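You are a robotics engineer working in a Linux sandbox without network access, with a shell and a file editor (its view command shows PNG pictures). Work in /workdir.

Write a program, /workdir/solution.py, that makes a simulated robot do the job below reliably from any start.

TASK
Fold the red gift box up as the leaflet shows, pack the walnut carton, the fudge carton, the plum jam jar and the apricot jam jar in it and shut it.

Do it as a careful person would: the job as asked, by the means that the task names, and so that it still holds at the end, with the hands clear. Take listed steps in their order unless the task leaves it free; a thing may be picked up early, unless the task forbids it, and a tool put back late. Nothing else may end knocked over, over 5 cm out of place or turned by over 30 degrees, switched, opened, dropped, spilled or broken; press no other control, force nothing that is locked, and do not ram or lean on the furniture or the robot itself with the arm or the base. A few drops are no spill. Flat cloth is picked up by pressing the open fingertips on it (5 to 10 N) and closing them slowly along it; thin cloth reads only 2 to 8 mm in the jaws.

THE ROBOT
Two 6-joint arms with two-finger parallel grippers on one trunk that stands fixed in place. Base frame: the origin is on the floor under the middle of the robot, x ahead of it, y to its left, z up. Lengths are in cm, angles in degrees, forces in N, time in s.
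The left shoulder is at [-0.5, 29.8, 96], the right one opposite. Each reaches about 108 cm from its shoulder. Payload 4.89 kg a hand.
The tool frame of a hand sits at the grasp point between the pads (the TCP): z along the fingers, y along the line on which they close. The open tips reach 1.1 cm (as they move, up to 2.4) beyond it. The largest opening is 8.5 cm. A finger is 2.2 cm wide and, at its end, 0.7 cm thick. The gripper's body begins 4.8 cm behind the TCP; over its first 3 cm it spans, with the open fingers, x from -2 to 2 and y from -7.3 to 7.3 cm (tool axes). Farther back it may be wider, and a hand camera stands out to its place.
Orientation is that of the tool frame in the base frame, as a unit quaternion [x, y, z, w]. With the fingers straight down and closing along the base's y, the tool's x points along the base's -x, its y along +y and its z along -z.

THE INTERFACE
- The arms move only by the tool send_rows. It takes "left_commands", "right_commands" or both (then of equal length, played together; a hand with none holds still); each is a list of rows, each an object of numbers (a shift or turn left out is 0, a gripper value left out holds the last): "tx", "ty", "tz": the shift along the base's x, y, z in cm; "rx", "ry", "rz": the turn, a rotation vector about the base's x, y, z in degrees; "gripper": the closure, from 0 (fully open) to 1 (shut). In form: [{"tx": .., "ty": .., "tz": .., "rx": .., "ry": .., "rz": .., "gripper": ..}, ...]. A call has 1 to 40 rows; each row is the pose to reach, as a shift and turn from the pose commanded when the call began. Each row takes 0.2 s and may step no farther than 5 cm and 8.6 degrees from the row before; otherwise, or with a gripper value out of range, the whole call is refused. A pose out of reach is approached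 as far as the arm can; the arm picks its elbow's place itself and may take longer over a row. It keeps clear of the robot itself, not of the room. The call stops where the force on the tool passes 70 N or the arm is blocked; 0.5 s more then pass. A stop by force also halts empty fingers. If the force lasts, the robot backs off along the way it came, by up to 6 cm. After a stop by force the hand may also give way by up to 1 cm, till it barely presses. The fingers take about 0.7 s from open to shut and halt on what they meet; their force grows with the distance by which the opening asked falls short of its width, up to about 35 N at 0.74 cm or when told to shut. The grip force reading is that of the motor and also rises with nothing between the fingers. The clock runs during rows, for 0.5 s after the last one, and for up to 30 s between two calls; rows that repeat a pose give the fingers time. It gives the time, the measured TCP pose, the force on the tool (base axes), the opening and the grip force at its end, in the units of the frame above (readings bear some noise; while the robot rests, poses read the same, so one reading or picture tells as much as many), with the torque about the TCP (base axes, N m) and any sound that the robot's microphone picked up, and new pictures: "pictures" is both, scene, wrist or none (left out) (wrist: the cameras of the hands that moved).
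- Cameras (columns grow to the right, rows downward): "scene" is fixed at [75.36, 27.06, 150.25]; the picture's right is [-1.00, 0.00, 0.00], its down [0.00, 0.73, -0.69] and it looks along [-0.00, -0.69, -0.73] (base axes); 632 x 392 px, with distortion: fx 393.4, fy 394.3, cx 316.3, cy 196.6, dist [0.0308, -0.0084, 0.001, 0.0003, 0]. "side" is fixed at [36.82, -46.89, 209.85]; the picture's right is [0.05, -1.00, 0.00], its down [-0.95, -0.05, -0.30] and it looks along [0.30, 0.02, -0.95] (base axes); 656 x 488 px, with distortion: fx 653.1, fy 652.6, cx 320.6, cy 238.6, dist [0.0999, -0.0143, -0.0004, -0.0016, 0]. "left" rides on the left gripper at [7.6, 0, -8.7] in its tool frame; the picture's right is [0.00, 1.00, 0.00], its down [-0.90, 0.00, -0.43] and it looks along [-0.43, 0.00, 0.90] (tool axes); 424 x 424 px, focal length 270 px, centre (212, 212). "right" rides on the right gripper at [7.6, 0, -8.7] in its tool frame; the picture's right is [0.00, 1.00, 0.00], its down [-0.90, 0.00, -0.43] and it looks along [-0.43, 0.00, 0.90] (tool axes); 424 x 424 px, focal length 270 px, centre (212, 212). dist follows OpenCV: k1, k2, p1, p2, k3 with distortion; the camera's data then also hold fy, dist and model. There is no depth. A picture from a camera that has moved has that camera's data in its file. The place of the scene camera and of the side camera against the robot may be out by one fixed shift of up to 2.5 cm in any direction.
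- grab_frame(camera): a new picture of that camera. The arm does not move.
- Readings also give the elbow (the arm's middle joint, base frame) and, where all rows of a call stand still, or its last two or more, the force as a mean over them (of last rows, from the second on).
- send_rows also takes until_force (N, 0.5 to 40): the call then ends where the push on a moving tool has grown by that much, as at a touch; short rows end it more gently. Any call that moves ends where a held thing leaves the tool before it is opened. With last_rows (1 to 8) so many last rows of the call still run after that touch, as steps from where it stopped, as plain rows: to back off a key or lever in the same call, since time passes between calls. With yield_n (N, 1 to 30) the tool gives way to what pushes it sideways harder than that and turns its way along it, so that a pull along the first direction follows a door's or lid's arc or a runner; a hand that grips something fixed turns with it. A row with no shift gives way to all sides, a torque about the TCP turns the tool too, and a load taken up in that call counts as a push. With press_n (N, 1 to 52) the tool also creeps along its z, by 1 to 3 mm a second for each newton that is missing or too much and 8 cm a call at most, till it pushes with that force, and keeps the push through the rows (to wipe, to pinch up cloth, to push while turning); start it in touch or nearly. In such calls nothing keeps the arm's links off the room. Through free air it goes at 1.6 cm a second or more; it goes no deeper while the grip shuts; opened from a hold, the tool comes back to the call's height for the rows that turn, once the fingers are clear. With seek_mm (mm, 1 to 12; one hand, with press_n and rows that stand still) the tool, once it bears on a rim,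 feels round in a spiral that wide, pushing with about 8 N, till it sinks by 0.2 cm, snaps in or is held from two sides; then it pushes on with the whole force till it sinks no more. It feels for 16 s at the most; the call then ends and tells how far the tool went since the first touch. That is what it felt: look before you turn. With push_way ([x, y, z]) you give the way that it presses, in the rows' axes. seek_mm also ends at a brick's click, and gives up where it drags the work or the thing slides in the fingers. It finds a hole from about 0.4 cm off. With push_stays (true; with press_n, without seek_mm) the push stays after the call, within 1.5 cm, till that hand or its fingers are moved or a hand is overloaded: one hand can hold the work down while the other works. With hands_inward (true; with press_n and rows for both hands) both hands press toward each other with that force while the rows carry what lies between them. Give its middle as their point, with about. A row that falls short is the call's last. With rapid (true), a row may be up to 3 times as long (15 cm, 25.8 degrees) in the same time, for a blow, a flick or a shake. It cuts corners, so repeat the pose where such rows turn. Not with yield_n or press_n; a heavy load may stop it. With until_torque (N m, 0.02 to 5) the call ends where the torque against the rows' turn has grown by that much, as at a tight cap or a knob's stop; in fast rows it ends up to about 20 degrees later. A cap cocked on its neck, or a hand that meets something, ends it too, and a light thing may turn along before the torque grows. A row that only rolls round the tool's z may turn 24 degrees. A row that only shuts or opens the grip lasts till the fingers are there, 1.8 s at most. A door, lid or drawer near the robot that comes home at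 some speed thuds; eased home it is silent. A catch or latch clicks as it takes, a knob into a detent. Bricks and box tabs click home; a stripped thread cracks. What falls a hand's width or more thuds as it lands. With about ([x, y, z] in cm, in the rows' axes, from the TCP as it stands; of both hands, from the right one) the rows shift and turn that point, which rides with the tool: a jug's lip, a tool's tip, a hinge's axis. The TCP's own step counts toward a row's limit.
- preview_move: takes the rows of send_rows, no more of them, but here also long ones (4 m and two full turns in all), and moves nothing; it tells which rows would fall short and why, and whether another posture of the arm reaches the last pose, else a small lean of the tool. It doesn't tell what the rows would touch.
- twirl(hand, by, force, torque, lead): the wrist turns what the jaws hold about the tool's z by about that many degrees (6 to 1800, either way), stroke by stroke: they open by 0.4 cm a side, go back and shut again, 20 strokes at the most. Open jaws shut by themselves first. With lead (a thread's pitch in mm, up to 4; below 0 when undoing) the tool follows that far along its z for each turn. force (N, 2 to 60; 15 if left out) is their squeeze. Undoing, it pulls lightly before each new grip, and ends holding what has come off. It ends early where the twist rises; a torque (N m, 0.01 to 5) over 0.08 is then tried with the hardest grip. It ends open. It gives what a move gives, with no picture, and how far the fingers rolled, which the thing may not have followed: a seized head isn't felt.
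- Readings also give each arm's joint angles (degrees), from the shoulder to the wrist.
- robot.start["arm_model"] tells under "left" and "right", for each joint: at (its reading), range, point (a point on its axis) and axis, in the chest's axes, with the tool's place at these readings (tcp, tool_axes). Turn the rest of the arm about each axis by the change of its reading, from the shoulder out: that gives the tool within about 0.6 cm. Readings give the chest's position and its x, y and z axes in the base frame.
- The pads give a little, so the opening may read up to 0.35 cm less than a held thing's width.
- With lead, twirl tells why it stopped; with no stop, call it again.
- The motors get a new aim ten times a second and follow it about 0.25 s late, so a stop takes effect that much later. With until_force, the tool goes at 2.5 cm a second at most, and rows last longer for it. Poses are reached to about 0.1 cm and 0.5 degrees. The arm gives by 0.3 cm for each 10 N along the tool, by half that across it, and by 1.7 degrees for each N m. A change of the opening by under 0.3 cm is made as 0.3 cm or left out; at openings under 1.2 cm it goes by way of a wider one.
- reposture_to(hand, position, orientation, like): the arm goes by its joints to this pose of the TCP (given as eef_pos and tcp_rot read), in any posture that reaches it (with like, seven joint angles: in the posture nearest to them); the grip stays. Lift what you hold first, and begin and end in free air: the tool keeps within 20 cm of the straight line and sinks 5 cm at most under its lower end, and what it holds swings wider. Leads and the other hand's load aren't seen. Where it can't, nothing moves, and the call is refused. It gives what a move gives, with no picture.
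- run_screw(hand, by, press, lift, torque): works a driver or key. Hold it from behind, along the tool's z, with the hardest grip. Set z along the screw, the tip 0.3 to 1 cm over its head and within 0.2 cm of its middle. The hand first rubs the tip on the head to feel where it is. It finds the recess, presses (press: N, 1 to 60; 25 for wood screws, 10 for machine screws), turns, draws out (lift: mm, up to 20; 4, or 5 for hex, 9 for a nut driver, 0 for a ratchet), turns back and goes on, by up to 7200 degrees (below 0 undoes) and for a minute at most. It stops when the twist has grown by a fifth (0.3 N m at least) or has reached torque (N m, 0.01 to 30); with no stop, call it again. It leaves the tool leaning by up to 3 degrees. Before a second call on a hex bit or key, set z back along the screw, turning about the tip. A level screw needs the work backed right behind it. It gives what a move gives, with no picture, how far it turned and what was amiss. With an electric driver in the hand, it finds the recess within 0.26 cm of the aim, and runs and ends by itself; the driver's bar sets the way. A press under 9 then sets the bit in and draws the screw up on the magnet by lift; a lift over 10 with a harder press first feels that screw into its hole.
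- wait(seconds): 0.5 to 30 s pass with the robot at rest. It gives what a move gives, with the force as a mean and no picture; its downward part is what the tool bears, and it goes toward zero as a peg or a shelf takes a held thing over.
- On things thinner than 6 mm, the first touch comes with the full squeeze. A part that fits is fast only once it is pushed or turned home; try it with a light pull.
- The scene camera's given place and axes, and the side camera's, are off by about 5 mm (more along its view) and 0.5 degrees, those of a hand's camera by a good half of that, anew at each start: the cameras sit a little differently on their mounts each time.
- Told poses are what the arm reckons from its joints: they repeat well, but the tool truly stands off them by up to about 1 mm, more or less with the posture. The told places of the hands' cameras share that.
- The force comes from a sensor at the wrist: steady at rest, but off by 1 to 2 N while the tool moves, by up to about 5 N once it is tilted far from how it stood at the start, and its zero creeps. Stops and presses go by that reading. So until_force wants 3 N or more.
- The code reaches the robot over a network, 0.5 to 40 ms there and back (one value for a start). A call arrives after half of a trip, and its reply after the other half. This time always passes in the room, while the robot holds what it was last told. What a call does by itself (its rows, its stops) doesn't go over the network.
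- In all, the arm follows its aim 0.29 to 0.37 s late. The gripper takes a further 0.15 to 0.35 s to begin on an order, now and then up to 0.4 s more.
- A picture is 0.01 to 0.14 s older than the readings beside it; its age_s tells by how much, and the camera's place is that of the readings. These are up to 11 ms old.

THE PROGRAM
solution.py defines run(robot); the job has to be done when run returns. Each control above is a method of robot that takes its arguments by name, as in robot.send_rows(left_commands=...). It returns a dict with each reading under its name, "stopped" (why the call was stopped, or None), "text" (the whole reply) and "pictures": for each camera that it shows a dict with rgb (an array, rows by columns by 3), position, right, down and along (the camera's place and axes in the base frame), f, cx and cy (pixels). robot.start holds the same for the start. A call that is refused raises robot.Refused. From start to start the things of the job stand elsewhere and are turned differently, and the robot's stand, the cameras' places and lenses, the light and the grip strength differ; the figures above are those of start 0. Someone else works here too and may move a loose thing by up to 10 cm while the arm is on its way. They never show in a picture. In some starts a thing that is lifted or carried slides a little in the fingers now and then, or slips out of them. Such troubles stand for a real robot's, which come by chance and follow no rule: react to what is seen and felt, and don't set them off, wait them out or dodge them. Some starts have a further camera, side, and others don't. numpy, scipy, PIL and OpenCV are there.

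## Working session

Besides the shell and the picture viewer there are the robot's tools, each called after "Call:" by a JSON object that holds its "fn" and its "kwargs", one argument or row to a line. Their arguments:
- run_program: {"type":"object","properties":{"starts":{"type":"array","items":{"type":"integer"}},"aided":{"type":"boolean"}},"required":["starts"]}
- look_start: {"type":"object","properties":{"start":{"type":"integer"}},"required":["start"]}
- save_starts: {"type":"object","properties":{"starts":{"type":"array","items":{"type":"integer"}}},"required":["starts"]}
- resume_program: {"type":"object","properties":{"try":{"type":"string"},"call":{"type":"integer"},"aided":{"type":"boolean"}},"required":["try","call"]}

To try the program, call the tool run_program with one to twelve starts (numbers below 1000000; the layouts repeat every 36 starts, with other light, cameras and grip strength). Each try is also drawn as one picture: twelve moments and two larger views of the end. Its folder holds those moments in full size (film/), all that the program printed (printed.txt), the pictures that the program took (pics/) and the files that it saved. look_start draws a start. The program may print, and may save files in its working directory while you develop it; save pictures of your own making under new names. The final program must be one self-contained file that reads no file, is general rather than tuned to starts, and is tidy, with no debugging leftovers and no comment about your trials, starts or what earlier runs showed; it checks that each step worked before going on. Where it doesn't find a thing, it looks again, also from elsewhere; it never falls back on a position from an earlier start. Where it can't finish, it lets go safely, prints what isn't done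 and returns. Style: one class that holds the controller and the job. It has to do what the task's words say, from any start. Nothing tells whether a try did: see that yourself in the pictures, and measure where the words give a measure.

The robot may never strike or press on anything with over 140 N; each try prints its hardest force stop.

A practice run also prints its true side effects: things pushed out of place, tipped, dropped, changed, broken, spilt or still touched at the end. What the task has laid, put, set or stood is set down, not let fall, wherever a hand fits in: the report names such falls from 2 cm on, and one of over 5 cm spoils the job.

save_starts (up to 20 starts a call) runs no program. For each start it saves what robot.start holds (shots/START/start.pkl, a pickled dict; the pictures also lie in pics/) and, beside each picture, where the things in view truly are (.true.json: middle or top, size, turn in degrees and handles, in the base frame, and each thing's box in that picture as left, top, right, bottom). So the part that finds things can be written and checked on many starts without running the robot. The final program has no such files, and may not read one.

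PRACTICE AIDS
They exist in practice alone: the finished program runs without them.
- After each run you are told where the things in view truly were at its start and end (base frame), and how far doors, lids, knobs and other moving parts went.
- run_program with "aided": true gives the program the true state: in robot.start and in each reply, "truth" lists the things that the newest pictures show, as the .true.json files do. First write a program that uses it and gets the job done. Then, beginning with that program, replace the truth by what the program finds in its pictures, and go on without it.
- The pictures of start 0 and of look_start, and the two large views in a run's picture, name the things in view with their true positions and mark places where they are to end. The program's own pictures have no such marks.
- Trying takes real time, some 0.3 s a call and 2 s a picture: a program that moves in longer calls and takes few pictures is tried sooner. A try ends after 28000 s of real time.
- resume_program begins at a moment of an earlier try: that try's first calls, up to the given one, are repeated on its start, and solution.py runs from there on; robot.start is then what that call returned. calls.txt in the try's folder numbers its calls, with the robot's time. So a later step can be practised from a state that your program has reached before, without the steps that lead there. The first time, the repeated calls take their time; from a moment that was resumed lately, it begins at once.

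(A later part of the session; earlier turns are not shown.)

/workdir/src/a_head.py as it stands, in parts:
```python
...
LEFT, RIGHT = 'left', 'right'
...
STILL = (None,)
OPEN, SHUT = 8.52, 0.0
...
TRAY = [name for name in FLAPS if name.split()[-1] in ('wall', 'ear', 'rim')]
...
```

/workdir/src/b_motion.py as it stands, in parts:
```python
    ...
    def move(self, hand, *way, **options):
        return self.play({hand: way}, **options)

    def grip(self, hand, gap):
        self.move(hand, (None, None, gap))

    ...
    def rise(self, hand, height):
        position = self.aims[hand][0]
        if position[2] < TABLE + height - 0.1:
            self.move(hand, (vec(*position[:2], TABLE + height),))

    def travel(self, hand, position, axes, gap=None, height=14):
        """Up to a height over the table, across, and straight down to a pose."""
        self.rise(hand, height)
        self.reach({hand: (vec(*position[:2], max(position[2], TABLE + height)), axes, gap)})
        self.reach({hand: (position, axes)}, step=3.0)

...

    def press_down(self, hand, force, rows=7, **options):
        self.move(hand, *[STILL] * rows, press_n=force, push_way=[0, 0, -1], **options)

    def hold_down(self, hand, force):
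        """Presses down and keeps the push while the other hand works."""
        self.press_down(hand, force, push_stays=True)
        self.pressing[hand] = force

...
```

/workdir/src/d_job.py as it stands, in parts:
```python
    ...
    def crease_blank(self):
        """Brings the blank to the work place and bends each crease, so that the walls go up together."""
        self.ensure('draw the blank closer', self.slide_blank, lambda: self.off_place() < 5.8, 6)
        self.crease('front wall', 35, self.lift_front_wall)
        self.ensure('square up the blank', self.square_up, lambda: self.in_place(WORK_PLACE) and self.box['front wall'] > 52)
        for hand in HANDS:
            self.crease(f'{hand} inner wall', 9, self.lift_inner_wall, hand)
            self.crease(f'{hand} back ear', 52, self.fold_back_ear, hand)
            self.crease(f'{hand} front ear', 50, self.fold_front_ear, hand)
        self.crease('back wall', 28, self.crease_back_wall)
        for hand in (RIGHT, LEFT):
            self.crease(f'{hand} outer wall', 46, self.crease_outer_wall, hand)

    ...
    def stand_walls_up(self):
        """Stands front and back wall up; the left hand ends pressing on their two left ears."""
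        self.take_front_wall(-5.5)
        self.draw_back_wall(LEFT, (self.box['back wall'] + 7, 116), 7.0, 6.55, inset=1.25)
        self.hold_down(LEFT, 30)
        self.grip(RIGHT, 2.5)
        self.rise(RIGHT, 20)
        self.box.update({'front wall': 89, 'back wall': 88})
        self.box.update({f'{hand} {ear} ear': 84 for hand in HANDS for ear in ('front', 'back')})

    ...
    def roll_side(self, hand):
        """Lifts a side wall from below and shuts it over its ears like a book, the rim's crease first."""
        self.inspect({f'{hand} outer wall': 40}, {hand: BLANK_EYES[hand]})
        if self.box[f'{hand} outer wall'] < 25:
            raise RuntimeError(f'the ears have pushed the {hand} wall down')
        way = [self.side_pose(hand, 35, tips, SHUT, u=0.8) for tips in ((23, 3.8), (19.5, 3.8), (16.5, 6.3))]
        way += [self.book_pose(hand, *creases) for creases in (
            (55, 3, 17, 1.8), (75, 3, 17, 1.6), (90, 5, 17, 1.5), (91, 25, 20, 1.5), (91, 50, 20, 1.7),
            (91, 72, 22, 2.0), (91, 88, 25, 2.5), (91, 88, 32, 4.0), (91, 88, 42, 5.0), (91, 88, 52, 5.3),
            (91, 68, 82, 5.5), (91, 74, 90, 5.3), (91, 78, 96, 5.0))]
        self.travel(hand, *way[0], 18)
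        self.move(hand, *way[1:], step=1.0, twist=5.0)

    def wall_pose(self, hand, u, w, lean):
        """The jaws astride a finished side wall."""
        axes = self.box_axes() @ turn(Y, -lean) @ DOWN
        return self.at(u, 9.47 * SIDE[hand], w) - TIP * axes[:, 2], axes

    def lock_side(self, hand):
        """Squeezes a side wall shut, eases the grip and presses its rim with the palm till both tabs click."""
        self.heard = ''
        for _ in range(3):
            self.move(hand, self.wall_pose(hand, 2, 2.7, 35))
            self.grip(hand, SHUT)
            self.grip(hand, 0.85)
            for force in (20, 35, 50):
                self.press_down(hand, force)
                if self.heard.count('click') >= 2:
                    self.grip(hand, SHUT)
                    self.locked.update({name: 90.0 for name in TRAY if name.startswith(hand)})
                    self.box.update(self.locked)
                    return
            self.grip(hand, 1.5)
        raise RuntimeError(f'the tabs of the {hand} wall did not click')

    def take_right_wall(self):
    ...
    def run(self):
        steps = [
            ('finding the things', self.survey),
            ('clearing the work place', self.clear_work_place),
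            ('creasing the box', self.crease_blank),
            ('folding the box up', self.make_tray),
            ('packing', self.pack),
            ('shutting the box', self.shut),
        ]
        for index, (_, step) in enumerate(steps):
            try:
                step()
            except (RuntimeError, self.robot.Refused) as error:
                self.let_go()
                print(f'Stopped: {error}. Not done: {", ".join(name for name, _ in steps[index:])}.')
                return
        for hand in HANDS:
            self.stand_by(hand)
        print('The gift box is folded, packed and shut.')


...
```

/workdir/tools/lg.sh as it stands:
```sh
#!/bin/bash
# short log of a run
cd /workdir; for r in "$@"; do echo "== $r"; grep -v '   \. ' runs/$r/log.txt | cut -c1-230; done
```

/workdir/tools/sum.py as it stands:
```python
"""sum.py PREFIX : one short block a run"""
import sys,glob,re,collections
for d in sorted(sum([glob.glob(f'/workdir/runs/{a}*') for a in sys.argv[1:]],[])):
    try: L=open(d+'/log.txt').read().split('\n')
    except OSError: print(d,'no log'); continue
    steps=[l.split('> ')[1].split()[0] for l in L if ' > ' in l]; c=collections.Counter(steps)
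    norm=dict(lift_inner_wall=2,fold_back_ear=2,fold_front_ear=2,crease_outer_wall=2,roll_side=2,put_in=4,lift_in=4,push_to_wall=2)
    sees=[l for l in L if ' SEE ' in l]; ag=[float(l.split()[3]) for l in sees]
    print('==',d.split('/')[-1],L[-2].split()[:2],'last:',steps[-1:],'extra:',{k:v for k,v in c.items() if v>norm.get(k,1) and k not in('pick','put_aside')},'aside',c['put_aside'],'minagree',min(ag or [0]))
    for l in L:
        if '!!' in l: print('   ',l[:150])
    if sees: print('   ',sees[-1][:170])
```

```bash
cd /workdir
awk '/> crease_outer_wall left/{c++} c==1' runs/058_start27/log.txt | head -16 | cut -c1-200; echo; grep -v '   \. ' runs/058_start117/log.txt | sed -n '/crease_back_wall/,/lock_side/p' | cut -c1-200;  awk '/> crease_outer_wall left/{c++} c==1' runs/058_start117/log.txt | head -16 | cut -c1-200; awk '/> crease_outer_wall left/{c++} c==1' runs/058_start44/log.txt | head -14 | cut -c1-200
```

```text
#276 510s > crease_outer_wall left
#277 514s   .  r[12] [ 67.13 -26.34  93.  ] F[ 0.3 -1.1  0. ] g0.84 
#278 516s   .  r[7] [ 67.15 -26.31  77.34] F[ 0.  -0.5 -0.2] g0.84 
#279 519s   . {'press_n': 40, 'push_stays': True} r[7] [ 67.33 -26.33  76.85] F[ 0.4 -1.   1.1] g0.17 STOP stopped in row 7 (right hand): the force on the tool passed its limit at 70 N (the reading
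#279 519s !! crease_outer_wall the arm met something
#279 519s > let_go
#280 520s   .  l[1] [ 68.39  -7.73 103.21] F[-1.4 -1.  -0.2] g8.51 
#281 521s   .  l[2] [ 68.37  -7.75 104.73] F[-1.4 -1.  -0.4] g8.51 
#282 523s   .  l[10] [ 54.99  25.02 103.99] F[-0.5  0.  -0.3] g8.51 
#283 525s   .  r[1] [ 67.34 -26.39  76.83] F[ 0.2 -1.5  0.7] g2.44 
#284 526s   .  r[2] [ 67.32 -26.36  78.23] F[ 0.7  0.1 -1. ] g2.44 
#285 528s   .  r[6] [ 67.3  -26.35 102.08] F[ 0.  -0.9 -0.8] g2.44 
#286 531s   .  r[13] [ 58.03 -54.99 103.99] F[-0.2 -0.6 -1.2] g8.51 
#287 534s   .  l[10] [ 68.41  -7.61 103.14] F[-1.6 -0.8 -0.1] g8.51 r[10] [ 68.45 -38.91 103.16] F[ 0.6 -1.2 -0.4] g8.51 
#289 534s SEE 0.94 [ 68.13 -23.26  -1.71] ([68.2, -23.3], -2.0) fw=55 bw=39 lfe=61/59 lbe=64/62 liw=16/14 rfe=65/66 rbe=65/63 row=57/57 riw=17/15

#235 401s > crease_back_wall
#257 446s SEE 0.91 [ 68.23 -23.22  -0.78] ([68.3, -23.2], -1.0) fw=63/61 bw=40/40 lfe=60/59 lbe=64/62 liw=12/13 rfe=59/60 rbe=66/63 riw=14/14
#257 446s > crease_outer_wall right
#269 477s LEFT-TOOL
#275 484s LEFT-TOOL
#281 491s SEE 0.92 [ 68.28 -23.21  -0.83] ([68.3, -23.2], -1.0) fw=55/53 bw=40 lfe=61/59 lbe=64/62 liw=13/13 rfe=64/67 rbe=65/63 row=57/57 riw=17/16
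#281 491s > crease_outer_wall left
#295 526s LEFT-TOOL
#301 533s SEE 0.96 [ 68.31 -23.29  -0.69] ([68.4, -23.3], -1.0) fw=52/50 bw=39 lfe=67/67 lbe=66/64 low=55/55 liw=13/8 rfe=65/65 rbe=66/63 row=54/57 rr=6/1 riw=17/16
#301 533s > make_tray
#301 533s > close_right_side
#301 533s > crease_blank
#301 533s > square_up
#317 565s SEE 0.89 [ 67.88 -22.93   0.25] ([67.9, -22.9], 0.0) fw=62/60 bw=40 lfe=68/67 lbe=66/64 low=46/46 liw=13/8 rfe=64/65 rbe=65/63 row=49/49 rr=4/1 riw=15/16
#317 565s > stand_walls_up
#328 589s > roll_side right
#331 593s SEE 0.78 [ 68.07 -22.77  -1.27] ([67.8, -23.0], 0.0) fw=91/92 bw=93/91 lid=-11/-10 lfe=84/88 lbe=84/88 low=44/46 liw=12/8 lw=3/-1 rfe=83 rbe=84 row=46 rr=3 riw=15
#335 606s > lock_side right
#281 491s > crease_outer_wall left
#282 495s   .  r[12] [ 67.02 -26.19  92.98] F[ 1.3  1.4 -0.2] g0.88 
#283 497s   .  r[7] [ 67.03 -26.24  77.3 ] F[1.1 1.4 0.3] g0.88 
#284 500s   . {'press_n': 40, 'push_stays': True} r[7] [ 67.27 -26.26  76.78] F[-3.1  2.7 37.8] g0.71 
#285 502s   .  l[6] [68.64  0.9  87.99] F[2.1 2.  0.8] g4.24 (rF[-2.  3. 39.]) 
#286 504s   .  l[5] [68.65  0.87 77.6 ] F[1.6 2.1 0.4] g4.24 (rF[-2.  3. 39.]) 
#287 506s   .  l[5] [68.6  -2.93 80.71] F[ 1.4  2.7 -0.3] g4.28 (rF[-2.  3. 39.]) 
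#288 507s   .  l[3] [68.58 -2.95 80.74] F[ 2.3  2.6 -0.6] g1.4 (rF[-2.  3. 39.]) 
#289 510s   .  l[8] [ 68.43 -17.76  86.15] F[1.5 3.  5.2] g0.6 (rF[-2.  2. 38.]) 
#290 520s   . {'seconds': 9} (rF[-1.  1. 39.]) 
#291 522s   .  l[7] [68.48 -9.24 86.01] F[0.8 0.6 0.3] g3.04 (rF[-1.  2. 39.]) 
#292 523s   .  l[2] [68.51 -7.64 90.73] F[0.9 1.3 0.3] g3.04 (rF[-1.  2. 39.]) 
#293 524s   .  l[1] [68.48 -7.71 93.96] F[ 0.9  0.9 -0.1] g3.04 (rF[-1.  2. 39.]) 
#294 525s   .  r[2] [ 67.11 -26.26  76.86] F[0.9 1.2 7.8] g0.64 
#295 526s   .  r[5] [ 66.98 -26.25  84.36] F[ 0.7  0.9 -0.3] g0.84 STOP stopped in row 3 (right hand): the held thing left the tool; the commanded pose is now the
#295 526s LEFT-TOOL
#259 456s > crease_outer_wall left
#260 459s   .  r[12] [ 67.34 -26.31  92.95] F[-0.2  0.  -0.1] g0.84 
#261 461s   .  r[7] [ 67.39 -26.34  77.3 ] F[ 0.  -0.5 -0.2] g0.84 
#262 463s   . {'press_n': 40, 'push_stays': True} r[7] [ 67.43 -26.32  76.86] F[-10.   -1.3  41.2] g0.96 
#263 466s   .  l[6] [69.05  0.78 87.98] F[-2.5  2.5  1.1] g4.24 (rF[-10.  -1.  42.]) 
#264 467s   .  l[5] [69.06  0.77 77.69] F[-3.   2.   1.2] g4.28 (rF[-10.  -1.  41.]) 
#265 469s   .  l[5] [69.01 -3.12 80.72] F[-2.1  2.4 -0.4] g4.28 (rF[-8.  0. 41.]) 
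#266 470s   .  l[3] [69.01 -3.04 80.78] F[-2.8  3.8 -0.2] g1.32 (rF[-8.  0. 41.]) 
#267 473s   .  l[8] [ 68.8  -17.83  86.16] F[-0.5  5.6  5.8] g1.44 (rF[-11.  -2.  40.]) 
#268 482s   . {'seconds': 9} (lF[0. 5. 6.]) (rF[-7. -3. 40.]) 
#269 484s   .  l[7] [ 68.84 -11.71  86.64] F[-0.9  0.3  0.1] g1.28 (rF[-8. -2. 41.]) STOP stopped in row 5 (left hand): the held thing left the tool; the commanded pose is now the 
#269 484s LEFT-TOOL
#270 486s   . {'press_n': 40, 'push_stays': True} r[7] [ 67.5  -26.33  76.89] F[-6.8 -0.4 38.8] g0.88 
#271 487s   .  l[3] [68.9  -9.4  86.05] F[-1.2  1.   1. ] g2.96 (rF[-7. -0. 39.]) 
```

```bash
cd /workdir; python3 - <<'EOF'
p='src/b_motion.py'; s=open(p).read()
s=s.replace("""    def press_down(self, hand, force, rows=7, **options):
        self.move(hand, *[STILL] * rows, press_n=force, push_way=[0, 0, -1], **options)

    def hold_down(self, hand, force):
        \"\"\"Presses down and keeps the push while the other hand works.\"\"\"
        self.press_down(hand, force, push_stays=True)
""","""    def press_down(self, hand, force, gap=None, rows=7, **options):
        self.move(hand, *[(None, None, gap)] * rows, press_n=force, push_way=[0, 0, -1], **options)

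    def hold_down(self, hand, force, gap=None):
        \"\"\"Presses down and keeps the push while the other hand works.\"\"\"
        self.press_down(hand, force, gap, push_stays=True)
""")
open(p,'w').write(s)
p='src/d_job.py'; s=open(p).read()
s=s.replace("""        \"\"\"Stands front and back wall up; the left hand ends pressing on their two left ears.\"\"\"
""","""        \"\"\"Stands front and back wall up; the left hand ends pressing on their two left ears.

        It then spreads its fingers, for walls that lean inward would block the side wall's rim.\"\"\"
""")
s=s.replace("""        self.hold_down(LEFT, 30)
        self.grip(RIGHT, 2.5)
        self.rise(RIGHT, 20)
        self.box.update({'front wall': 89, 'back wall': 88})
""","""        self.hold_down(LEFT, 28)
        self.grip(RIGHT, 2.5)
        self.rise(RIGHT, 20)
        self.hold_down(LEFT, 20)
        self.hold_down(LEFT, 20, gap=8.0)
        self.box.update({'front wall': 87, 'back wall': 87})
""")
s=s.replace("""        self.travel(hand, *way[0], 18)
        self.move(hand, *way[1:], step=1.0, twist=5.0)
""","""        self.travel(hand, *way[0], 18)
        self.box.update({f'{hand} outer wall': 60, f'{hand} rim': 45, f'{hand} inner wall': 50})
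        self.move(hand, *way[1:], step=1.0, twist=5.0)
""")
s=s.replace("and self.box['front wall'] > 52)","and self.box['front wall'] > 42)")
s=s.replace("""            self.grip(hand, SHUT)
            self.grip(hand, 0.85)
            for force in (20, 35, 50):
                self.press_down(hand, force)
                if self.heard.count('click') >= 2:
                    self.grip(hand, SHUT)
                    self.locked.update({name: 90.0 for name in TRAY if name.startswith(hand)})
                    self.box.update(self.locked)
                    return
            self.grip(hand, 1.5)
""","""            self.grip(hand, SHUT)
            self.grip(hand, 0.85)
            for force in (15, 30, 45):
                self.press_down(hand, force)
                if self.heard.count('click') >= 2:
                    self.grip(hand, SHUT)
                    self.locked.update({name: 90.0 for name in TRAY if name.startswith(hand)})
                    self.box.update(self.locked)
                    return
            self.grip(hand, 1.6)
            self.move(hand, self.wall_pose(hand, 0, 3.0, 10))
""")
s=s.replace("""            ('creasing the box', self.crease_blank),
""","")
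open(p,'w').write(s)
EOF
python3 tools/build.py
```

```text
unused: set()
```

Call:
{"fn": "run_program", "kwargs": {
  "starts": [19,27,44,5,106,117],
  "aided": true
}}

```text
start 19: the program ran to its end; ended at 948 s after 518 calls; force stops 0; side effects: none; picture: runs/061_start19/film.png
truly, at the start (base frame, cm): red gift box middle [72.6, -30.6, 74.1], turned -108.0 degrees; walnut carton middle [103.0, -18.1, 75.1], turned -109.0 degrees; red gift box inside top [73.0, -30.7, 74.3], turned -108.0 degrees; fudge carton middle [91.6, -55.6, 75.1], turned -88.0 degrees; plum jam jar middle [70.0, 0.6, 76.0], turned -116.0 degrees; apricot jam jar middle [80.8, -60.4, 76.0], turned -129.0 degrees; red gift box left front ear middle [67.5, -16.1, 74.1], turned to -0.0 degrees (shut 90.0, open 0.0); jar lid middle [72.5, 12.0, 75.3], turned 0.0 degrees; red gift box left inner wall middle [78.9, -11.2, 74.1], turned to 0.0 degrees (shut 90.0, open 0.0); red gift box left wall top middle [77.8, -14.6, 74.1], turned to 0.0 degrees (shut 90.0, open 0.0); red gift box right front ear middle [60.0, -39.4, 74.1], turned to -0.0 degrees (shut 90.0, open 0.0); red gift box left outer wall middle [76.6, -18.1, 74.1], turned to 0.0 degrees (shut 90.0, open 0.0); red gift box front wall middle [63.6, -27.7, 74.1], turned to 0.0 degrees (shut 90.0, open 0.0); red gift box right inner wall middle [66.3, -50.0, 74.1], turned to 0.0 degrees (shut 90.0, open 0.0); red gift box right wall top middle [67.4, -46.6, 74.1], turned to 0.0 degrees (shut 90.0, open 0.0); airlock cap middle [83.5, 8.5, 74.8], turned 0.0 degrees
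truly, at the end (base frame, cm): red gift box middle [73.1, -22.1, 74.1], turned -90.0 degrees; walnut carton middle [73.1, -16.8, 75.4], turned -91.0 degrees; red gift box inside top [73.5, -22.1, 74.3], turned -90.0 degrees; fudge carton middle [74.1, -27.4, 75.4], turned -83.0 degrees; plum jam jar middle [76.4, -22.2, 76.3], turned -147.0 degrees; apricot jam jar middle [71.2, -22.0, 76.3], turned -129.0 degrees; jar lid middle [72.5, 12.0, 75.3], turned 0.0 degrees; red gift box right wall top middle [73.2, -31.6, 80.8], turned to 80.6 degrees (shut 90.0, open 0.0); red gift box right front ear middle [69.8, -31.6, 77.4], turned to 89.5 degrees (shut 90.0, open 0.0); red gift box right lid wing middle [73.1, -30.8, 78.4], turned to 89.0 degrees (shut 90.0, open 0.0); red gift box right outer wall middle [73.2, -31.9, 77.5], turned to 89.7 degrees (shut 90.0, open 0.0); red gift box right inner wall middle [73.2, -31.2, 77.6], turned to 98.7 degrees (shut 90.0, open 0.0); red gift box right back ear middle [76.5, -31.5, 77.3], turned to 89.6 degrees (shut 90.0, open 0.0); airlock float middle [83.5, 15.5, 75.7], turned 0.0 degrees; red gift box tuck flap middle [67.2, -22.1, 78.1], turned to 92.0 degrees (shut 90.0, open 0.0); red gift box lid middle [73.1, -22.1, 80.9], turned to 87.6 degrees (shut 90.0, open 0.0)
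truly, parts that move: red gift box left front ear turns from 90 (shut) to 0 (open) degrees: -0 at the start, -0 to 109.8 on the way, 89.5 at the end; red gift box left inner wall turns from 90 (shut) to 0 (open) degrees: 0 at the start, 0 to 100.5 on the way, 95 at the end; red gift box left wall top turns from 90 (shut) to 0 (open) degrees: 0 at the start, -0.1 to 99.2 on the way, 85.3 at the end; red gift box right front ear turns from 90 (shut) to 0 (open) degrees: -0 at the start, -0 to 109.4 on the way, 89.5 at the end; red gift box left outer wall turns from 90 (shut) to 0 (open) degrees: 0 at the start, -0.1 to 102.2 on the way, 89.6 at the end; red gift box front wall turns from 90 (shut) to 0 (open) degrees: 0 at the start, 0 to 104.6 on the way, 89.3 at the end; red gift box right inner wall turns from 90 (shut) to 0 (open) degrees: 0 at the start, 0 to 107.1 on the way, 98.7 at the end; red gift box right wall top turns from 90 (shut) to 0 (open) degrees: 0 at the start, 0 to 99.2 on the way, 80.6 at the end
The gift box is folded, packed and shut.

start 27: the program ran to its end; ended at 1009 s after 555 calls; force stops 0; side effects: none; picture: runs/061_start27/film.png
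truly, at the start (base frame, cm): red gift box middle [73.6, -31.2, 74.1], turned -70.0 degrees; walnut carton middle [91.4, -7.9, 75.1], turned -100.0 degrees; red gift box inside top [74.0, -31.1, 74.3], turned -70.0 degrees; fudge carton middle [88.5, -59.0, 75.1], turned -111.0 degrees; plum jam jar middle [76.5, -1.2, 76.0], turned -120.0 degrees; apricot jam jar middle [76.9, -65.4, 76.0], turned -119.0 degrees; stoneware weight middle [70.5, 41.0, 75.4], turned 0.0 degrees; red gift box right front ear middle [69.1, -45.9, 74.1], turned to -0.0 degrees (shut 90.0, open 0.0); airlock body middle [81.5, 41.0, 77.7], turned 0.0 degrees; red gift box front wall middle [64.8, -34.4, 74.1], turned to 0.0 degrees (shut 90.0, open 0.0); airlock holder middle [81.5, 41.0, 75.0], turned 0.0 degrees; red gift box right wall top middle [79.4, -47.0, 74.1], turned to 0.0 degrees (shut 90.0, open 0.0); red gift box right inner wall middle [80.6, -50.3, 74.1], turned to 0.0 degrees (shut 90.0, open 0.0); red gift box right outer wall middle [78.1, -43.6, 74.1], turned to 0.0 degrees (shut 90.0, open 0.0); sauerkraut jar middle [77.5, 27.0, 80.2], turned -90.0 degrees; red gift box left front ear middle [60.7, -22.8, 74.1], turned to -0.0 degrees (shut 90.0, open 0.0)
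truly, at the end (base frame, cm): red gift box middle [73.1, -22.0, 74.1], turned -89.0 degrees; walnut carton middle [73.3, -16.8, 75.4], turned -90.0 degrees; red gift box inside top [73.5, -22.0, 74.3], turned -89.0 degrees; fudge carton middle [74.1, -27.2, 75.4], turned -89.0 degrees; plum jam jar middle [76.5, -21.9, 76.3], turned -146.0 degrees; apricot jam jar middle [71.8, -22.0, 76.3], turned -119.0 degrees; sauerkraut jar middle [77.5, 27.0, 80.2], turned -90.0 degrees; jar lid middle [72.5, 12.0, 75.3], turned 0.0 degrees; red gift box right wall top middle [73.2, -31.5, 80.8], turned to 80.8 degrees (shut 90.0, open 0.0); red gift box right front ear middle [69.8, -31.5, 77.4], turned to 89.5 degrees (shut 90.0, open 0.0); red gift box right outer wall middle [73.2, -31.8, 77.5], turned to 89.7 degrees (shut 90.0, open 0.0); red gift box right lid wing middle [73.2, -30.7, 78.4], turned to 89.0 degrees (shut 90.0, open 0.0); red gift box right inner wall middle [73.2, -31.1, 77.6], turned to 98.5 degrees (shut 90.0, open 0.0); red gift box right back ear middle [76.6, -31.4, 77.3], turned to 89.6 degrees (shut 90.0, open 0.0); airlock float middle [83.5, 15.5, 75.7], turned 0.0 degrees; red gift box tuck flap middle [67.2, -22.0, 77.9], turned to 91.4 degrees (shut 90.0, open 0.0)
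truly, parts that move: red gift box right front ear turns from 90 (shut) to 0 (open) degrees: -0 at the start, -0 to 110.3 on the way, 89.5 at the end; red gift box front wall turns from 90 (shut) to 0 (open) degrees: 0 at the start, 0 to 104.6 on the way, 89.3 at the end; red gift box right wall top turns from 90 (shut) to 0 (open) degrees: 0 at the start, 0 to 92.1 on the way, 80.8 at the end; red gift box right inner wall turns from 90 (shut) to 0 (open) degrees: 0 at the start, 0 to 110.1 on the way, 98.5 at the end; red gift box right outer wall turns from 90 (shut) to 0 (open) degrees: 0 at the start, -0.1 to 102.2 on the way, 89.7 at the end; red gift box left front ear turns from 90 (shut) to 0 (open) degrees: -0 at the start, -0 to 108.6 on the way, 89.5 at the end; red gift box left wall top turns from 90 (shut) to 0 (open) degrees: 0 at the start, -0.2 to 99.3 on the way, 84.6 at the end; red gift box left inner wall turns from 90 (shut) to 0 (open) degrees: 0 at the start, 0 to 105 on the way, 95.8 at the end
#385 !! lift_in walnut carton the load slipped out of the fingers
The gift box is folded, packed and shut.

start 44: the program ran to its end; ended at 902 s after 509 calls; force stops 0; side effects: none; picture: runs/061_start44/film.png
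truly, at the start (base frame, cm): red gift box middle [73.9, -27.1, 74.1], turned -86.0 degrees; walnut carton middle [95.7, -5.0, 75.1], turned -100.0 degrees; red gift box inside top [74.3, -27.1, 74.3], turned -86.0 degrees; fudge carton middle [90.4, -54.8, 75.1], turned -83.0 degrees; plum jam jar middle [87.0, 1.2, 76.0], turned -74.0 degrees; apricot jam jar middle [84.7, -65.2, 76.0], turned -66.0 degrees; red gift box right front ear middle [65.4, -39.9, 74.1], turned to -0.0 degrees (shut 90.0, open 0.0); red gift box front wall middle [64.5, -27.7, 74.1], turned to 0.0 degrees (shut 90.0, open 0.0); red gift box right wall top middle [75.0, -43.8, 74.1], turned to 0.0 degrees (shut 90.0, open 0.0); red gift box right outer wall middle [74.8, -40.2, 74.1], turned to 0.0 degrees (shut 90.0, open 0.0); red gift box right inner wall middle [75.2, -47.4, 74.1], turned to 0.0 degrees (shut 90.0, open 0.0); jar lid middle [72.5, 12.0, 75.3], turned 0.0 degrees; red gift box left inner wall middle [72.6, -6.8, 74.1], turned to 0.0 degrees (shut 90.0, open 0.0); red gift box left front ear middle [63.8, -15.5, 74.1], turned to -0.0 degrees (shut 90.0, open 0.0); red gift box left wall top middle [72.8, -10.3, 74.1], turned to 0.0 degrees (shut 90.0, open 0.0); red gift box right back ear middle [84.0, -38.7, 74.1], turned to 0.0 degrees (shut 90.0, open 0.0)
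truly, at the end (base frame, cm): red gift box middle [73.2, -21.9, 74.1], turned -89.0 degrees; walnut carton middle [73.1, -16.7, 75.4], turned -88.0 degrees; red gift box inside top [73.6, -21.9, 74.3], turned -89.0 degrees; fudge carton middle [73.4, -27.2, 75.4], turned -90.0 degrees; plum jam jar middle [76.4, -21.9, 76.3], turned -101.0 degrees; apricot jam jar middle [70.9, -21.9, 76.3], turned -65.0 degrees; sauerkraut jar middle [77.5, 27.0, 80.2], turned -90.0 degrees; jar lid middle [72.5, 12.0, 75.3], turned 0.0 degrees; red gift box right wall top middle [73.4, -31.4, 80.8], turned to 81.6 degrees (shut 90.0, open 0.0); red gift box right front ear middle [69.9, -31.5, 77.4], turned to 89.5 degrees (shut 90.0, open 0.0); red gift box right outer wall middle [73.4, -31.8, 77.5], turned to 89.6 degrees (shut 90.0, open 0.0); red gift box right lid wing middle [73.3, -30.7, 78.3], turned to 89.0 degrees (shut 90.0, open 0.0); red gift box right inner wall middle [73.4, -31.1, 77.6], turned to 97.7 degrees (shut 90.0, open 0.0); red gift box right back ear middle [76.7, -31.4, 77.3], turned to 89.6 degrees (shut 90.0, open 0.0); airlock float middle [83.5, 15.5, 75.7], turned 0.0 degrees; red gift box tuck flap middle [67.3, -22.0, 77.8], turned to 90.8 degrees (shut 90.0, open 0.0)
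truly, parts that move: red gift box right front ear turns from 90 (shut) to 0 (open) degrees: -0 at the start, -0 to 109.2 on the way, 89.5 at the end; red gift box front wall turns from 90 (shut) to 0 (open) degrees: 0 at the start, 0 to 104.4 on the way, 89.2 at the end; red gift box right wall top turns from 90 (shut) to 0 (open) degrees: 0 at the start, -0.1 to 90.3 on the way, 81.6 at the end; red gift box right outer wall turns from 90 (shut) to 0 (open) degrees: 0 at the start, -0.1 to 101.5 on the way, 89.6 at the end; red gift box right inner wall turns from 90 (shut) to 0 (open) degrees: 0 at the start, 0 to 108.4 on the way, 97.7 at the end; red gift box left inner wall turns from 90 (shut) to 0 (open) degrees: 0 at the start, 0 to 101.6 on the way, 91.8 at the end; red gift box left front ear turns from 90 (shut) to 0 (open) degrees: -0 at the start, -0 to 111.5 on the way, 89.5 at the end; red gift box left wall top turns from 90 (shut) to 0 (open) degrees: 0 at the start, 0 to 99.5 on the way, 88.5 at the end
The gift box is folded, packed and shut.

start 5: the program ran to its end; ended at 1002 s after 553 calls; force stops 0; side effects: none; picture: runs/061_start5/film.png
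truly, at the start (base frame, cm): red gift box middle [78.5, -32.7, 74.1], turned -84.0 degrees; walnut carton middle [93.6, -10.3, 75.1], turned -119.0 degrees; red gift box inside top [78.9, -32.7, 74.3], turned -84.0 degrees; fudge carton middle [91.9, -55.1, 75.1], turned -90.0 degrees; plum jam jar middle [67.6, -5.0, 76.0], turned -73.0 degrees; apricot jam jar middle [76.8, -60.6, 76.0], turned -111.0 degrees; jar lid middle [72.5, 12.0, 75.3], turned 0.0 degrees; red gift box left inner wall middle [76.3, -12.5, 74.1], turned to 0.0 degrees (shut 90.0, open 0.0); red gift box left front ear middle [67.9, -21.5, 74.1], turned to -0.0 degrees (shut 90.0, open 0.0); red gift box left wall top middle [76.7, -16.0, 74.1], turned to 0.0 degrees (shut 90.0, open 0.0); airlock cap middle [83.5, 8.5, 74.8], turned 0.0 degrees; red gift box right front ear middle [70.6, -45.9, 74.1], turned to -0.0 degrees (shut 90.0, open 0.0); airlock float middle [83.5, 15.5, 75.7], turned 0.0 degrees; red gift box front wall middle [69.1, -33.7, 74.1], turned to 0.0 degrees (shut 90.0, open 0.0); red gift box left outer wall middle [77.1, -19.6, 74.1], turned to 0.0 degrees (shut 90.0, open 0.0); sauerkraut jar middle [77.5, 27.0, 80.2], turned -90.0 degrees
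truly, at the end (base frame, cm): red gift box middle [73.4, -22.1, 74.1], turned -90.0 degrees; walnut carton middle [73.4, -17.0, 75.4], turned -90.0 degrees; red gift box inside top [73.8, -22.1, 74.3], turned -90.0 degrees; fudge carton middle [73.8, -27.3, 75.4], turned -89.0 degrees; plum jam jar middle [76.3, -22.1, 76.3], turned -102.0 degrees; apricot jam jar middle [71.0, -22.1, 76.3], turned -112.0 degrees; sauerkraut jar middle [77.5, 27.0, 80.2], turned -90.0 degrees; jar lid middle [72.5, 12.0, 75.3], turned 0.0 degrees; red gift box right wall top middle [73.4, -31.6, 80.8], turned to 82.6 degrees (shut 90.0, open 0.0); red gift box right front ear middle [69.9, -31.6, 77.4], turned to 89.5 degrees (shut 90.0, open 0.0); red gift box right outer wall middle [73.4, -31.9, 77.5], turned to 89.6 degrees (shut 90.0, open 0.0); red gift box right lid wing middle [73.3, -30.8, 78.3], turned to 89.0 degrees (shut 90.0, open 0.0); red gift box right inner wall middle [73.4, -31.2, 77.6], turned to 96.7 degrees (shut 90.0, open 0.0); red gift box right back ear middle [76.7, -31.6, 77.3], turned to 89.6 degrees (shut 90.0, open 0.0); airlock float middle [83.5, 15.5, 75.7], turned 0.0 degrees; red gift box tuck flap middle [67.5, -22.1, 77.9], turned to 91.4 degrees (shut 90.0, open 0.0)
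truly, parts that move: red gift box left inner wall turns from 90 (shut) to 0 (open) degrees: 0 at the start, -0.1 to 106.3 on the way, 94.3 at the end; red gift box left front ear turns from 90 (shut) to 0 (open) degrees: -0 at the start, -0 to 114 on the way, 89.5 at the end; red gift box left wall top turns from 90 (shut) to 0 (open) degrees: 0 at the start, -0.1 to 99.6 on the way, 86.1 at the end; red gift box right front ear turns from 90 (shut) to 0 (open) degrees: -0 at the start, -0 to 111 on the way, 89.5 at the end; red gift box front wall turns from 90 (shut) to 0 (open) degrees: 0 at the start, 0 to 104.5 on the way, 89.2 at the end; red gift box left outer wall turns from 90 (shut) to 0 (open) degrees: 0 at the start, -0.1 to 104.8 on the way, 89.6 at the end; red gift box right inner wall turns from 90 (shut) to 0 (open) degrees: 0 at the start, -0.1 to 107.4 on the way, 96.7 at the end; red gift box right wall top turns from 90 (shut) to 0 (open) degrees: 0 at the start, -0.2 to 98.5 on the way, 82.6 at the end
#461 !! lift_in apricot jam jar the load slipped out of the fingers
The gift box is folded, packed and shut.

start 106: the program ran to its end; ended at 640 s after 357 calls; force stops 0; side effects: none; picture: runs/061_start106/film.png
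truly, at the start (base frame, cm): red gift box middle [74.3, -34.9, 74.1], turned -86.0 degrees; walnut carton middle [91.6, -14.2, 75.1], turned -76.0 degrees; red gift box inside top [74.7, -34.9, 74.3], turned -86.0 degrees; fudge carton middle [89.5, -54.9, 75.1], turned -83.0 degrees; plum jam jar middle [68.1, -1.1, 76.0], turned -83.0 degrees; apricot jam jar middle [81.6, -61.8, 76.0], turned -70.0 degrees; red gift box right front ear middle [65.9, -47.8, 74.1], turned to -0.0 degrees (shut 90.0, open 0.0); red gift box front wall middle [64.9, -35.6, 74.1], turned to 0.0 degrees (shut 90.0, open 0.0); red gift box right outer wall middle [75.3, -48.1, 74.1], turned to 0.0 degrees (shut 90.0, open 0.0); red gift box right wall top middle [75.5, -51.7, 74.1], turned to 0.0 degrees (shut 90.0, open 0.0); red gift box right inner wall middle [75.8, -55.3, 74.1], turned to 0.0 degrees (shut 90.0, open 0.0); jar lid middle [72.5, 12.0, 75.3], turned 0.0 degrees; red gift box left front ear middle [64.1, -23.4, 74.1], turned to -0.0 degrees (shut 90.0, open 0.0); red gift box right back ear middle [84.5, -46.5, 74.1], turned to 0.0 degrees (shut 90.0, open 0.0); red gift box left inner wall middle [72.8, -14.6, 74.1], turned to 0.0 degrees (shut 90.0, open 0.0); red gift box left wall top middle [73.1, -18.2, 74.1], turned to 0.0 degrees (shut 90.0, open 0.0)
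truly, at the end (base frame, cm): red gift box middle [68.8, -22.9, 74.1], turned -91.0 degrees; walnut carton middle [64.8, -69.0, 75.1], turned -90.0 degrees; red gift box inside top [69.2, -22.9, 74.3], turned -91.0 degrees; fudge carton middle [89.5, -54.9, 75.1], turned -83.0 degrees; plum jam jar middle [65.1, -78.0, 76.0], turned -114.0 degrees; apricot jam jar middle [81.6, -61.8, 76.0], turned -70.0 degrees; red gift box right lid wing middle [75.0, -34.2, 86.8], turned to -0.5 degrees (shut 90.0, open 0.0); sauerkraut jar middle [77.5, 27.0, 80.2], turned -90.0 degrees; red gift box right wall top middle [68.6, -32.5, 80.8], turned to 83.1 degrees (shut 90.0, open 0.0); red gift box right front ear middle [65.1, -32.4, 77.4], turned to 89.5 degrees (shut 90.0, open 0.0); jar lid middle [72.5, 12.0, 75.3], turned 0.0 degrees; red gift box right outer wall middle [68.6, -32.8, 77.5], turned to 89.6 degrees (shut 90.0, open 0.0); red gift box right inner wall middle [68.6, -32.1, 77.6], turned to 96.2 degrees (shut 90.0, open 0.0); stoneware weight middle [70.5, 41.0, 75.4], turned 0.0 degrees; red gift box tuck flap middle [75.6, -23.1, 95.7], turned to -0.0 degrees (shut 90.0, open 0.0); red gift box right back ear middle [72.0, -32.5, 77.4], turned to 89.5 degrees (shut 90.0, open 0.0)
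truly, parts that move: red gift box right front ear turns from 90 (shut) to 0 (open) degrees: -0 at the start, -0 to 112 on the way, 89.5 at the end; red gift box front wall turns from 90 (shut) to 0 (open) degrees: 0 at the start, 0 to 104.6 on the way, 88.9 at the end; red gift box right outer wall turns from 90 (shut) to 0 (open) degrees: 0 at the start, -0.1 to 103.3 on the way, 89.6 at the end; red gift box right wall top turns from 90 (shut) to 0 (open) degrees: 0 at the start, -0.1 to 99.5 on the way, 83.1 at the end; red gift box right inner wall turns from 90 (shut) to 0 (open) degrees: 0 at the start, 0 to 109 on the way, 96.2 at the end; red gift box left front ear turns from 90 (shut) to 0 (open) degrees: -0 at the start, -0 to 107.9 on the way, 89.5 at the end; red gift box right back ear turns from 90 (shut) to 0 (open) degrees: 0 at the start, 0 to 109.7 on the way, 89.5 at the end; red gift box left inner wall turns from 90 (shut) to 0 (open) degrees: 0 at the start, 0 to 109.9 on the way, 97.2 at the end
#351 !! make_tray the walls do not stand upright
Stopped: the walls do not stand upright. Not done: folding the box up, packing, shutting the box.

start 117: the program ran to its end; ended at 921 s after 516 calls; force stops 0; side effects: none; picture: runs/061_start117/film.png
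truly, at the start (base frame, cm): red gift box middle [77.2, -29.9, 74.1], turned -93.0 degrees; walnut carton middle [95.5, -11.0, 75.1], turned -116.0 degrees; red gift box inside top [77.6, -29.9, 74.3], turned -93.0 degrees; fudge carton middle [88.2, -58.6, 75.1], turned -120.0 degrees; plum jam jar middle [71.5, -2.5, 76.0], turned -71.0 degrees; apricot jam jar middle [74.4, -60.5, 76.0], turned -114.0 degrees; red gift box left front ear middle [68.6, -17.1, 74.1], turned to -0.0 degrees (shut 90.0, open 0.0); jar lid middle [72.5, 12.0, 75.3], turned 0.0 degrees; red gift box left inner wall middle [78.4, -9.5, 74.1], turned to 0.0 degrees (shut 90.0, open 0.0); red gift box left wall top middle [78.2, -13.1, 74.1], turned to 0.0 degrees (shut 90.0, open 0.0); red gift box right front ear middle [67.1, -41.5, 74.1], turned to -0.0 degrees (shut 90.0, open 0.0); red gift box left outer wall middle [78.0, -16.7, 74.1], turned to 0.0 degrees (shut 90.0, open 0.0); red gift box front wall middle [67.8, -29.3, 74.1], turned to 0.0 degrees (shut 90.0, open 0.0); airlock cap middle [83.5, 8.5, 74.8], turned 0.0 degrees; airlock float middle [83.5, 15.5, 75.7], turned 0.0 degrees
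truly, at the end (base frame, cm): red gift box middle [73.2, -21.9, 74.1], turned -90.0 degrees; walnut carton middle [73.1, -16.7, 75.4], turned -89.0 degrees; red gift box inside top [73.6, -21.9, 74.3], turned -90.0 degrees; fudge carton middle [73.2, -27.2, 75.4], turned -90.0 degrees; plum jam jar middle [76.0, -21.9, 76.3], turned -100.0 degrees; apricot jam jar middle [70.7, -21.9, 76.3], turned -114.0 degrees; sauerkraut jar middle [77.5, 27.0, 80.2], turned -90.0 degrees; jar lid middle [72.5, 12.0, 75.3], turned 0.0 degrees; red gift box right wall top middle [73.2, -31.5, 80.8], turned to 81.0 degrees (shut 90.0, open 0.0); red gift box right front ear middle [69.8, -31.4, 77.4], turned to 89.5 degrees (shut 90.0, open 0.0); red gift box right outer wall middle [73.2, -31.8, 77.5], turned to 89.6 degrees (shut 90.0, open 0.0); red gift box right lid wing middle [73.1, -30.7, 78.4], turned to 89.0 degrees (shut 90.0, open 0.0); red gift box right inner wall middle [73.2, -31.1, 77.6], turned to 98.3 degrees (shut 90.0, open 0.0); red gift box right back ear middle [76.5, -31.5, 77.3], turned to 89.6 degrees (shut 90.0, open 0.0); airlock float middle [83.5, 15.5, 75.7], turned 0.0 degrees; red gift box tuck flap middle [67.3, -21.9, 78.0], turned to 91.6 degrees (shut 90.0, open 0.0)
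truly, parts that move: red gift box left front ear turns from 90 (shut) to 0 (open) degrees: -0 at the start, -0 to 108.4 on the way, 89.5 at the end; red gift box left inner wall turns from 90 (shut) to 0 (open) degrees: 0 at the start, -0.1 to 101.5 on the way, 91.8 at the end; red gift box left wall top turns from 90 (shut) to 0 (open) degrees: 0 at the start, -0.2 to 99.2 on the way, 88.3 at the end; red gift box right front ear turns from 90 (shut) to 0 (open) degrees: -0 at the start, -0 to 112.6 on the way, 89.5 at the end; red gift box left outer wall turns from 90 (shut) to 0 (open) degrees: 0 at the start, -0.1 to 101.5 on the way, 89.6 at the end; red gift box front wall turns from 90 (shut) to 0 (open) degrees: 0 at the start, 0 to 104.7 on the way, 89.2 at the end; red gift box right inner wall turns from 90 (shut) to 0 (open) degrees: 0 at the start, 0 to 109.3 on the way, 98.3 at the end; red gift box right wall top turns from 90 (shut) to 0 (open) degrees: 0 at the start, -0.1 to 99.1 on the way, 81 at the end
The gift box is folded, packed and shut.
```

View /workdir/runs/061_start19/film.png

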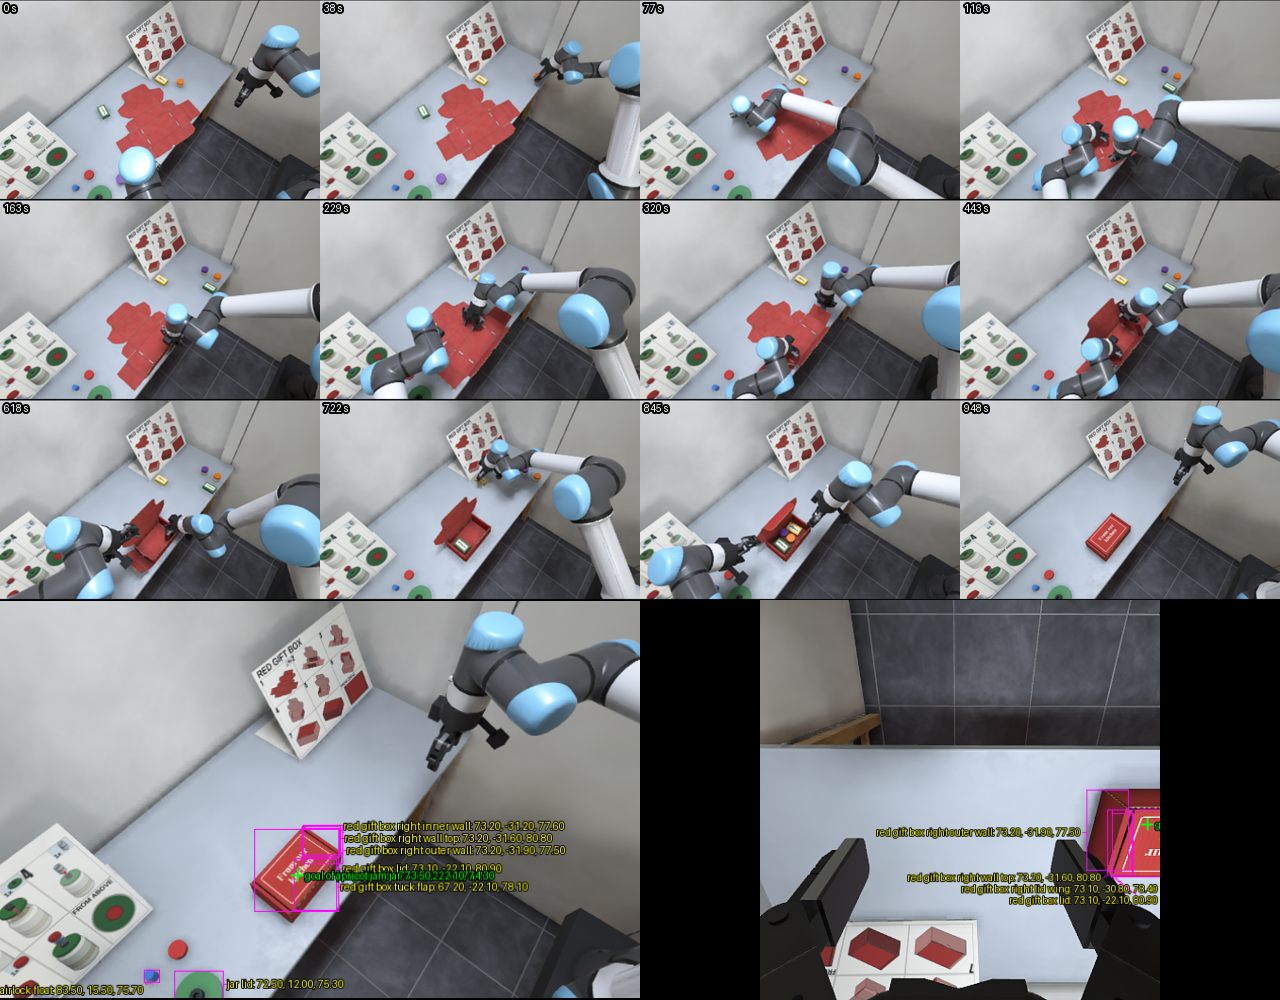

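```bash
cd /workdir; cp -r src dev/src_061; python3 tools/sum.py 061; tools/lg.sh 061_start106 | tail -9; for s in 27 5; do grep -n -B6 -A14 '!! lift_in' runs/061_start$s/log.txt | cut -c1-220; done
```

```text
== 061_start106 ['#357', '640s'] last: ['let_go'] extra: {'slide_blank': 2, 'lock_side': 2} aside 2 minagree 0.84
    #351 631s !! make_tray the walls do not stand upright
    #351 631s SEE 0.84 [ 70.06 -22.92  -1.25] ([68.8, -22.9], -1.0) fw=82 bw=100 lid=-10/-1
== 061_start117 ['#516', '921s'] last: ['shut_lid'] extra: {'lock_side': 2} aside 3 minagree 0.72
    #514 916s SEE 0.92 [ 73.26 -21.99   0.22] ([73.2, -21.9], 0.0) lid=96/88 t=84/92 lw=96/88 rw=97/89
== 061_start19 ['#518', '948s'] last: ['shut_lid'] extra: {'lock_side': 2} aside 3 minagree 0.7
    #516 943s SEE 0.91 [ 73.07 -22.09   0.88] ([73.1, -22.1], 0.0) lid=97/88 t=83/92 lw=86/88 rw=98/89
== 061_start27 ['#555', '1009s'] last: ['shut_lid'] extra: {'lock_side': 2, 'put_in': 5, 'lift_in': 5} aside 3 minagree 0.72
    #385 705s !! lift_in the load slipped out of the fingers
    #553 1003s SEE 0.78 [ 73.16 -21.94   0.67] ([73.1, -22.0], 1.0) lid=95/88 t=84/91 lw=85/88 rw=97/89
== 061_start44 ['#509', '902s'] last: ['shut_lid'] extra: {'lock_side': 2} aside 2 minagree 0.7
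    #507 897s SEE 0.93 [ 73.38 -22.05   1.16] ([73.2, -21.9], 1.0) lid=96/89 t=84/91 lw=79/88 rw=98/89
== 061_start5 ['#553', '1002s'] last: ['shut_lid'] extra: {'slide_blank': 2, 'lock_side': 2, 'put_in': 5, 'lift_in': 5} aside 3 minagree 0.79
    #461 828s !! lift_in the load slipped out of the fingers
    #551 996s SEE 0.93 [ 73.53 -22.18   0.54] ([73.4, -22.1], 0.0) lid=95/88 t=84/91 lw=89/88 rw=97/89
#325 589s > close_left_side
#325 589s > roll_side left
#330 595s SEE 0.91 [ 68.49 -22.95  -0.12] ([68.6, -23.0], 0.0) fw=89/87 bw=90/89 lfe=83 lbe=84 low=47 lr=3 liw=17
#333 607s LEFT-TOOL
#334 608s > lock_side left
#335 610s LEFT-TOOL
#351 631s SEE 0.84 [ 70.06 -22.92  -1.25] ([68.8, -22.9], -1.0) fw=82 bw=100 lid=-10/-1
#351 631s !! make_tray the walls do not stand upright
#351 631s > let_go
415-#381 695s   .  r[3] [ 64.34 -68.87  80.56] F[-0.4  0.9 -0.1] g7.25 
416-#382 696s   .  r[2] [ 64.26 -69.    80.45] F[-0.1  0.5 -0.3] g7.25 
417-#383 698s   . {'until_force': 6} r[1] [ 64.29 -68.99  76.98] F[ 0.2 -0.2 -0.5] g7.25 
418-#384 700s   .  r[1] [ 64.28 -68.99  76.99] F[ 0.4  0.1 -0.3] g4.48 
419-#385 705s   .  r[12] [ 70.44 -45.95  78.77] F[ 0.7 -0.4  1.4] g0.0 STOP stopped in row 12 (right hand): the held thing left the tool; the commanded pose is now th
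420-#385 705s LEFT-TOOL
421:#385 705s !! lift_in the load slipped out of the fingers
422-#385 705s > let_go
423-#386 706s   .  l[1] [ 54.95  25.01 104.  ] F[ 0.1  0.1 -1.2] g8.51 
424-#387 707s   .  l[2] [ 54.97  25.   104.6 ] F[-0.8  0.  -0.8] g8.51 
425-#388 708s   .  l[2] [ 54.96  25.   104.01] F[-0.2  0.3  0.2] g8.51 
426-#389 709s   .  r[1] [ 70.44 -45.95  78.8 ] F[0.  0.1 0.5] g1.48 
427-#390 710s   .  r[2] [ 70.43 -45.96  79.43] F[ 0.1 -0.2  0.1] g1.48 
428-#391 712s   .  r[6] [ 70.47 -45.98 101.96] F[-0.3  0.  -0.6] g1.48 
429-#392 714s   .  r[5] [ 58.05 -55.03 103.96] F[ 0.8 -0.4 -0.4] g8.51 
430-#393 716s   .  l[10] [ 72.81  -2.54 100.3 ] F[-1.9 -1.7 -0.9] g8.51 r[10] [ 62.9  -28.02 102.03] F[ 0.3 -0.8  0. ] g8.51 
431-#395 716s SEE 0.84 [ 73.13 -21.95   0.22] ([73.1, -21.9], 0.0)
432-#395 716s > put_in walnut carton
433-#395 716s > lift_in walnut carton 0.4 2.3
434-#397 719s   .  r[7] [ 71.24 -45.98  95.97] F[ 0.1 -0.3  0.3] g8.51 
435-#398 720s   .  r[3] [ 71.24 -46.01  89.94] F[-0.5 -0.2  0. ] g8.51 
497-#457 820s SPOT apricot jam jar [ 65.   -78.05   0.  ] ([65.2, -78.0, 76.0], -21.0, 0)
498-#458 821s   .  r[3] [ 64.2  -77.98  82.44] F[-1.1  0.8  1.8] g7.25 
499-#459 823s   . {'until_force': 6} r[1] [ 64.19 -77.97  78.97] F[-1.3  0.7  1.5] g7.25 
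500-#460 826s   .  r[1] [ 64.18 -77.97  78.97] F[-1.1  0.6  4. ] g4.2 
501-#461 828s   .  r[16] [ 67.62 -60.02  80.7 ] F[-1.5  0.5  2.8] g0.0 STOP stopped in row 9 (right hand): the held thing left the tool; the commanded pose is now the
502-#461 828s LEFT-TOOL
503:#461 828s !! lift_in the load slipped out of the fingers
504-#461 828s > let_go
505-#462 829s   .  l[1] [ 55.02  25.   103.95] F[-1.6  0.7 -1. ] g8.53 
506-#463 830s   .  l[2] [ 55.01  25.01 104.47] F[-1.7  0.8 -1.9] g8.53 
507-#464 832s   .  l[2] [ 55.    25.02 104.04] F[-1.   0.1 -1.4] g8.53 
508-#465 833s   .  r[1] [ 67.62 -60.04  80.73] F[-1.2  0.5  2.1] g1.48 
509-#466 834s   .  r[2] [ 67.62 -60.02  81.32] F[-0.9  0.4  0. ] g1.48 
510-#467 836s   .  r[6] [ 67.6  -60.1  101.96] F[-0.5  1.3  1. ] g1.48 
511-#468 837s   .  r[4] [ 58.   -55.06 103.98] F[-0.8 -0.2  0.1] g8.47 
512-#469 840s   .  l[10] [ 72.93  -2.63 100.32] F[-1.4  0.5 -2. ] g8.53 r[10] [ 62.95 -28.06 102.03] F[-1.2 -0.5  0.6] g8.47 
513-#471 840s SEE 0.92 [ 73.09 -22.     0.38] ([72.9, -21.9], 0.0)
514-#471 840s > put_in apricot jam jar
515-#471 840s > lift_in apricot jam jar -2.0 0.0
516-#473 843s   .  r[7] [ 71.24 -46.08  95.98] F[-0.9  1.2  1. ] g8.47 
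517-#474 844s   .  r[3] [ 71.25 -46.08  90.03] F[-1.2  1.2  0.7] g8.47 
```

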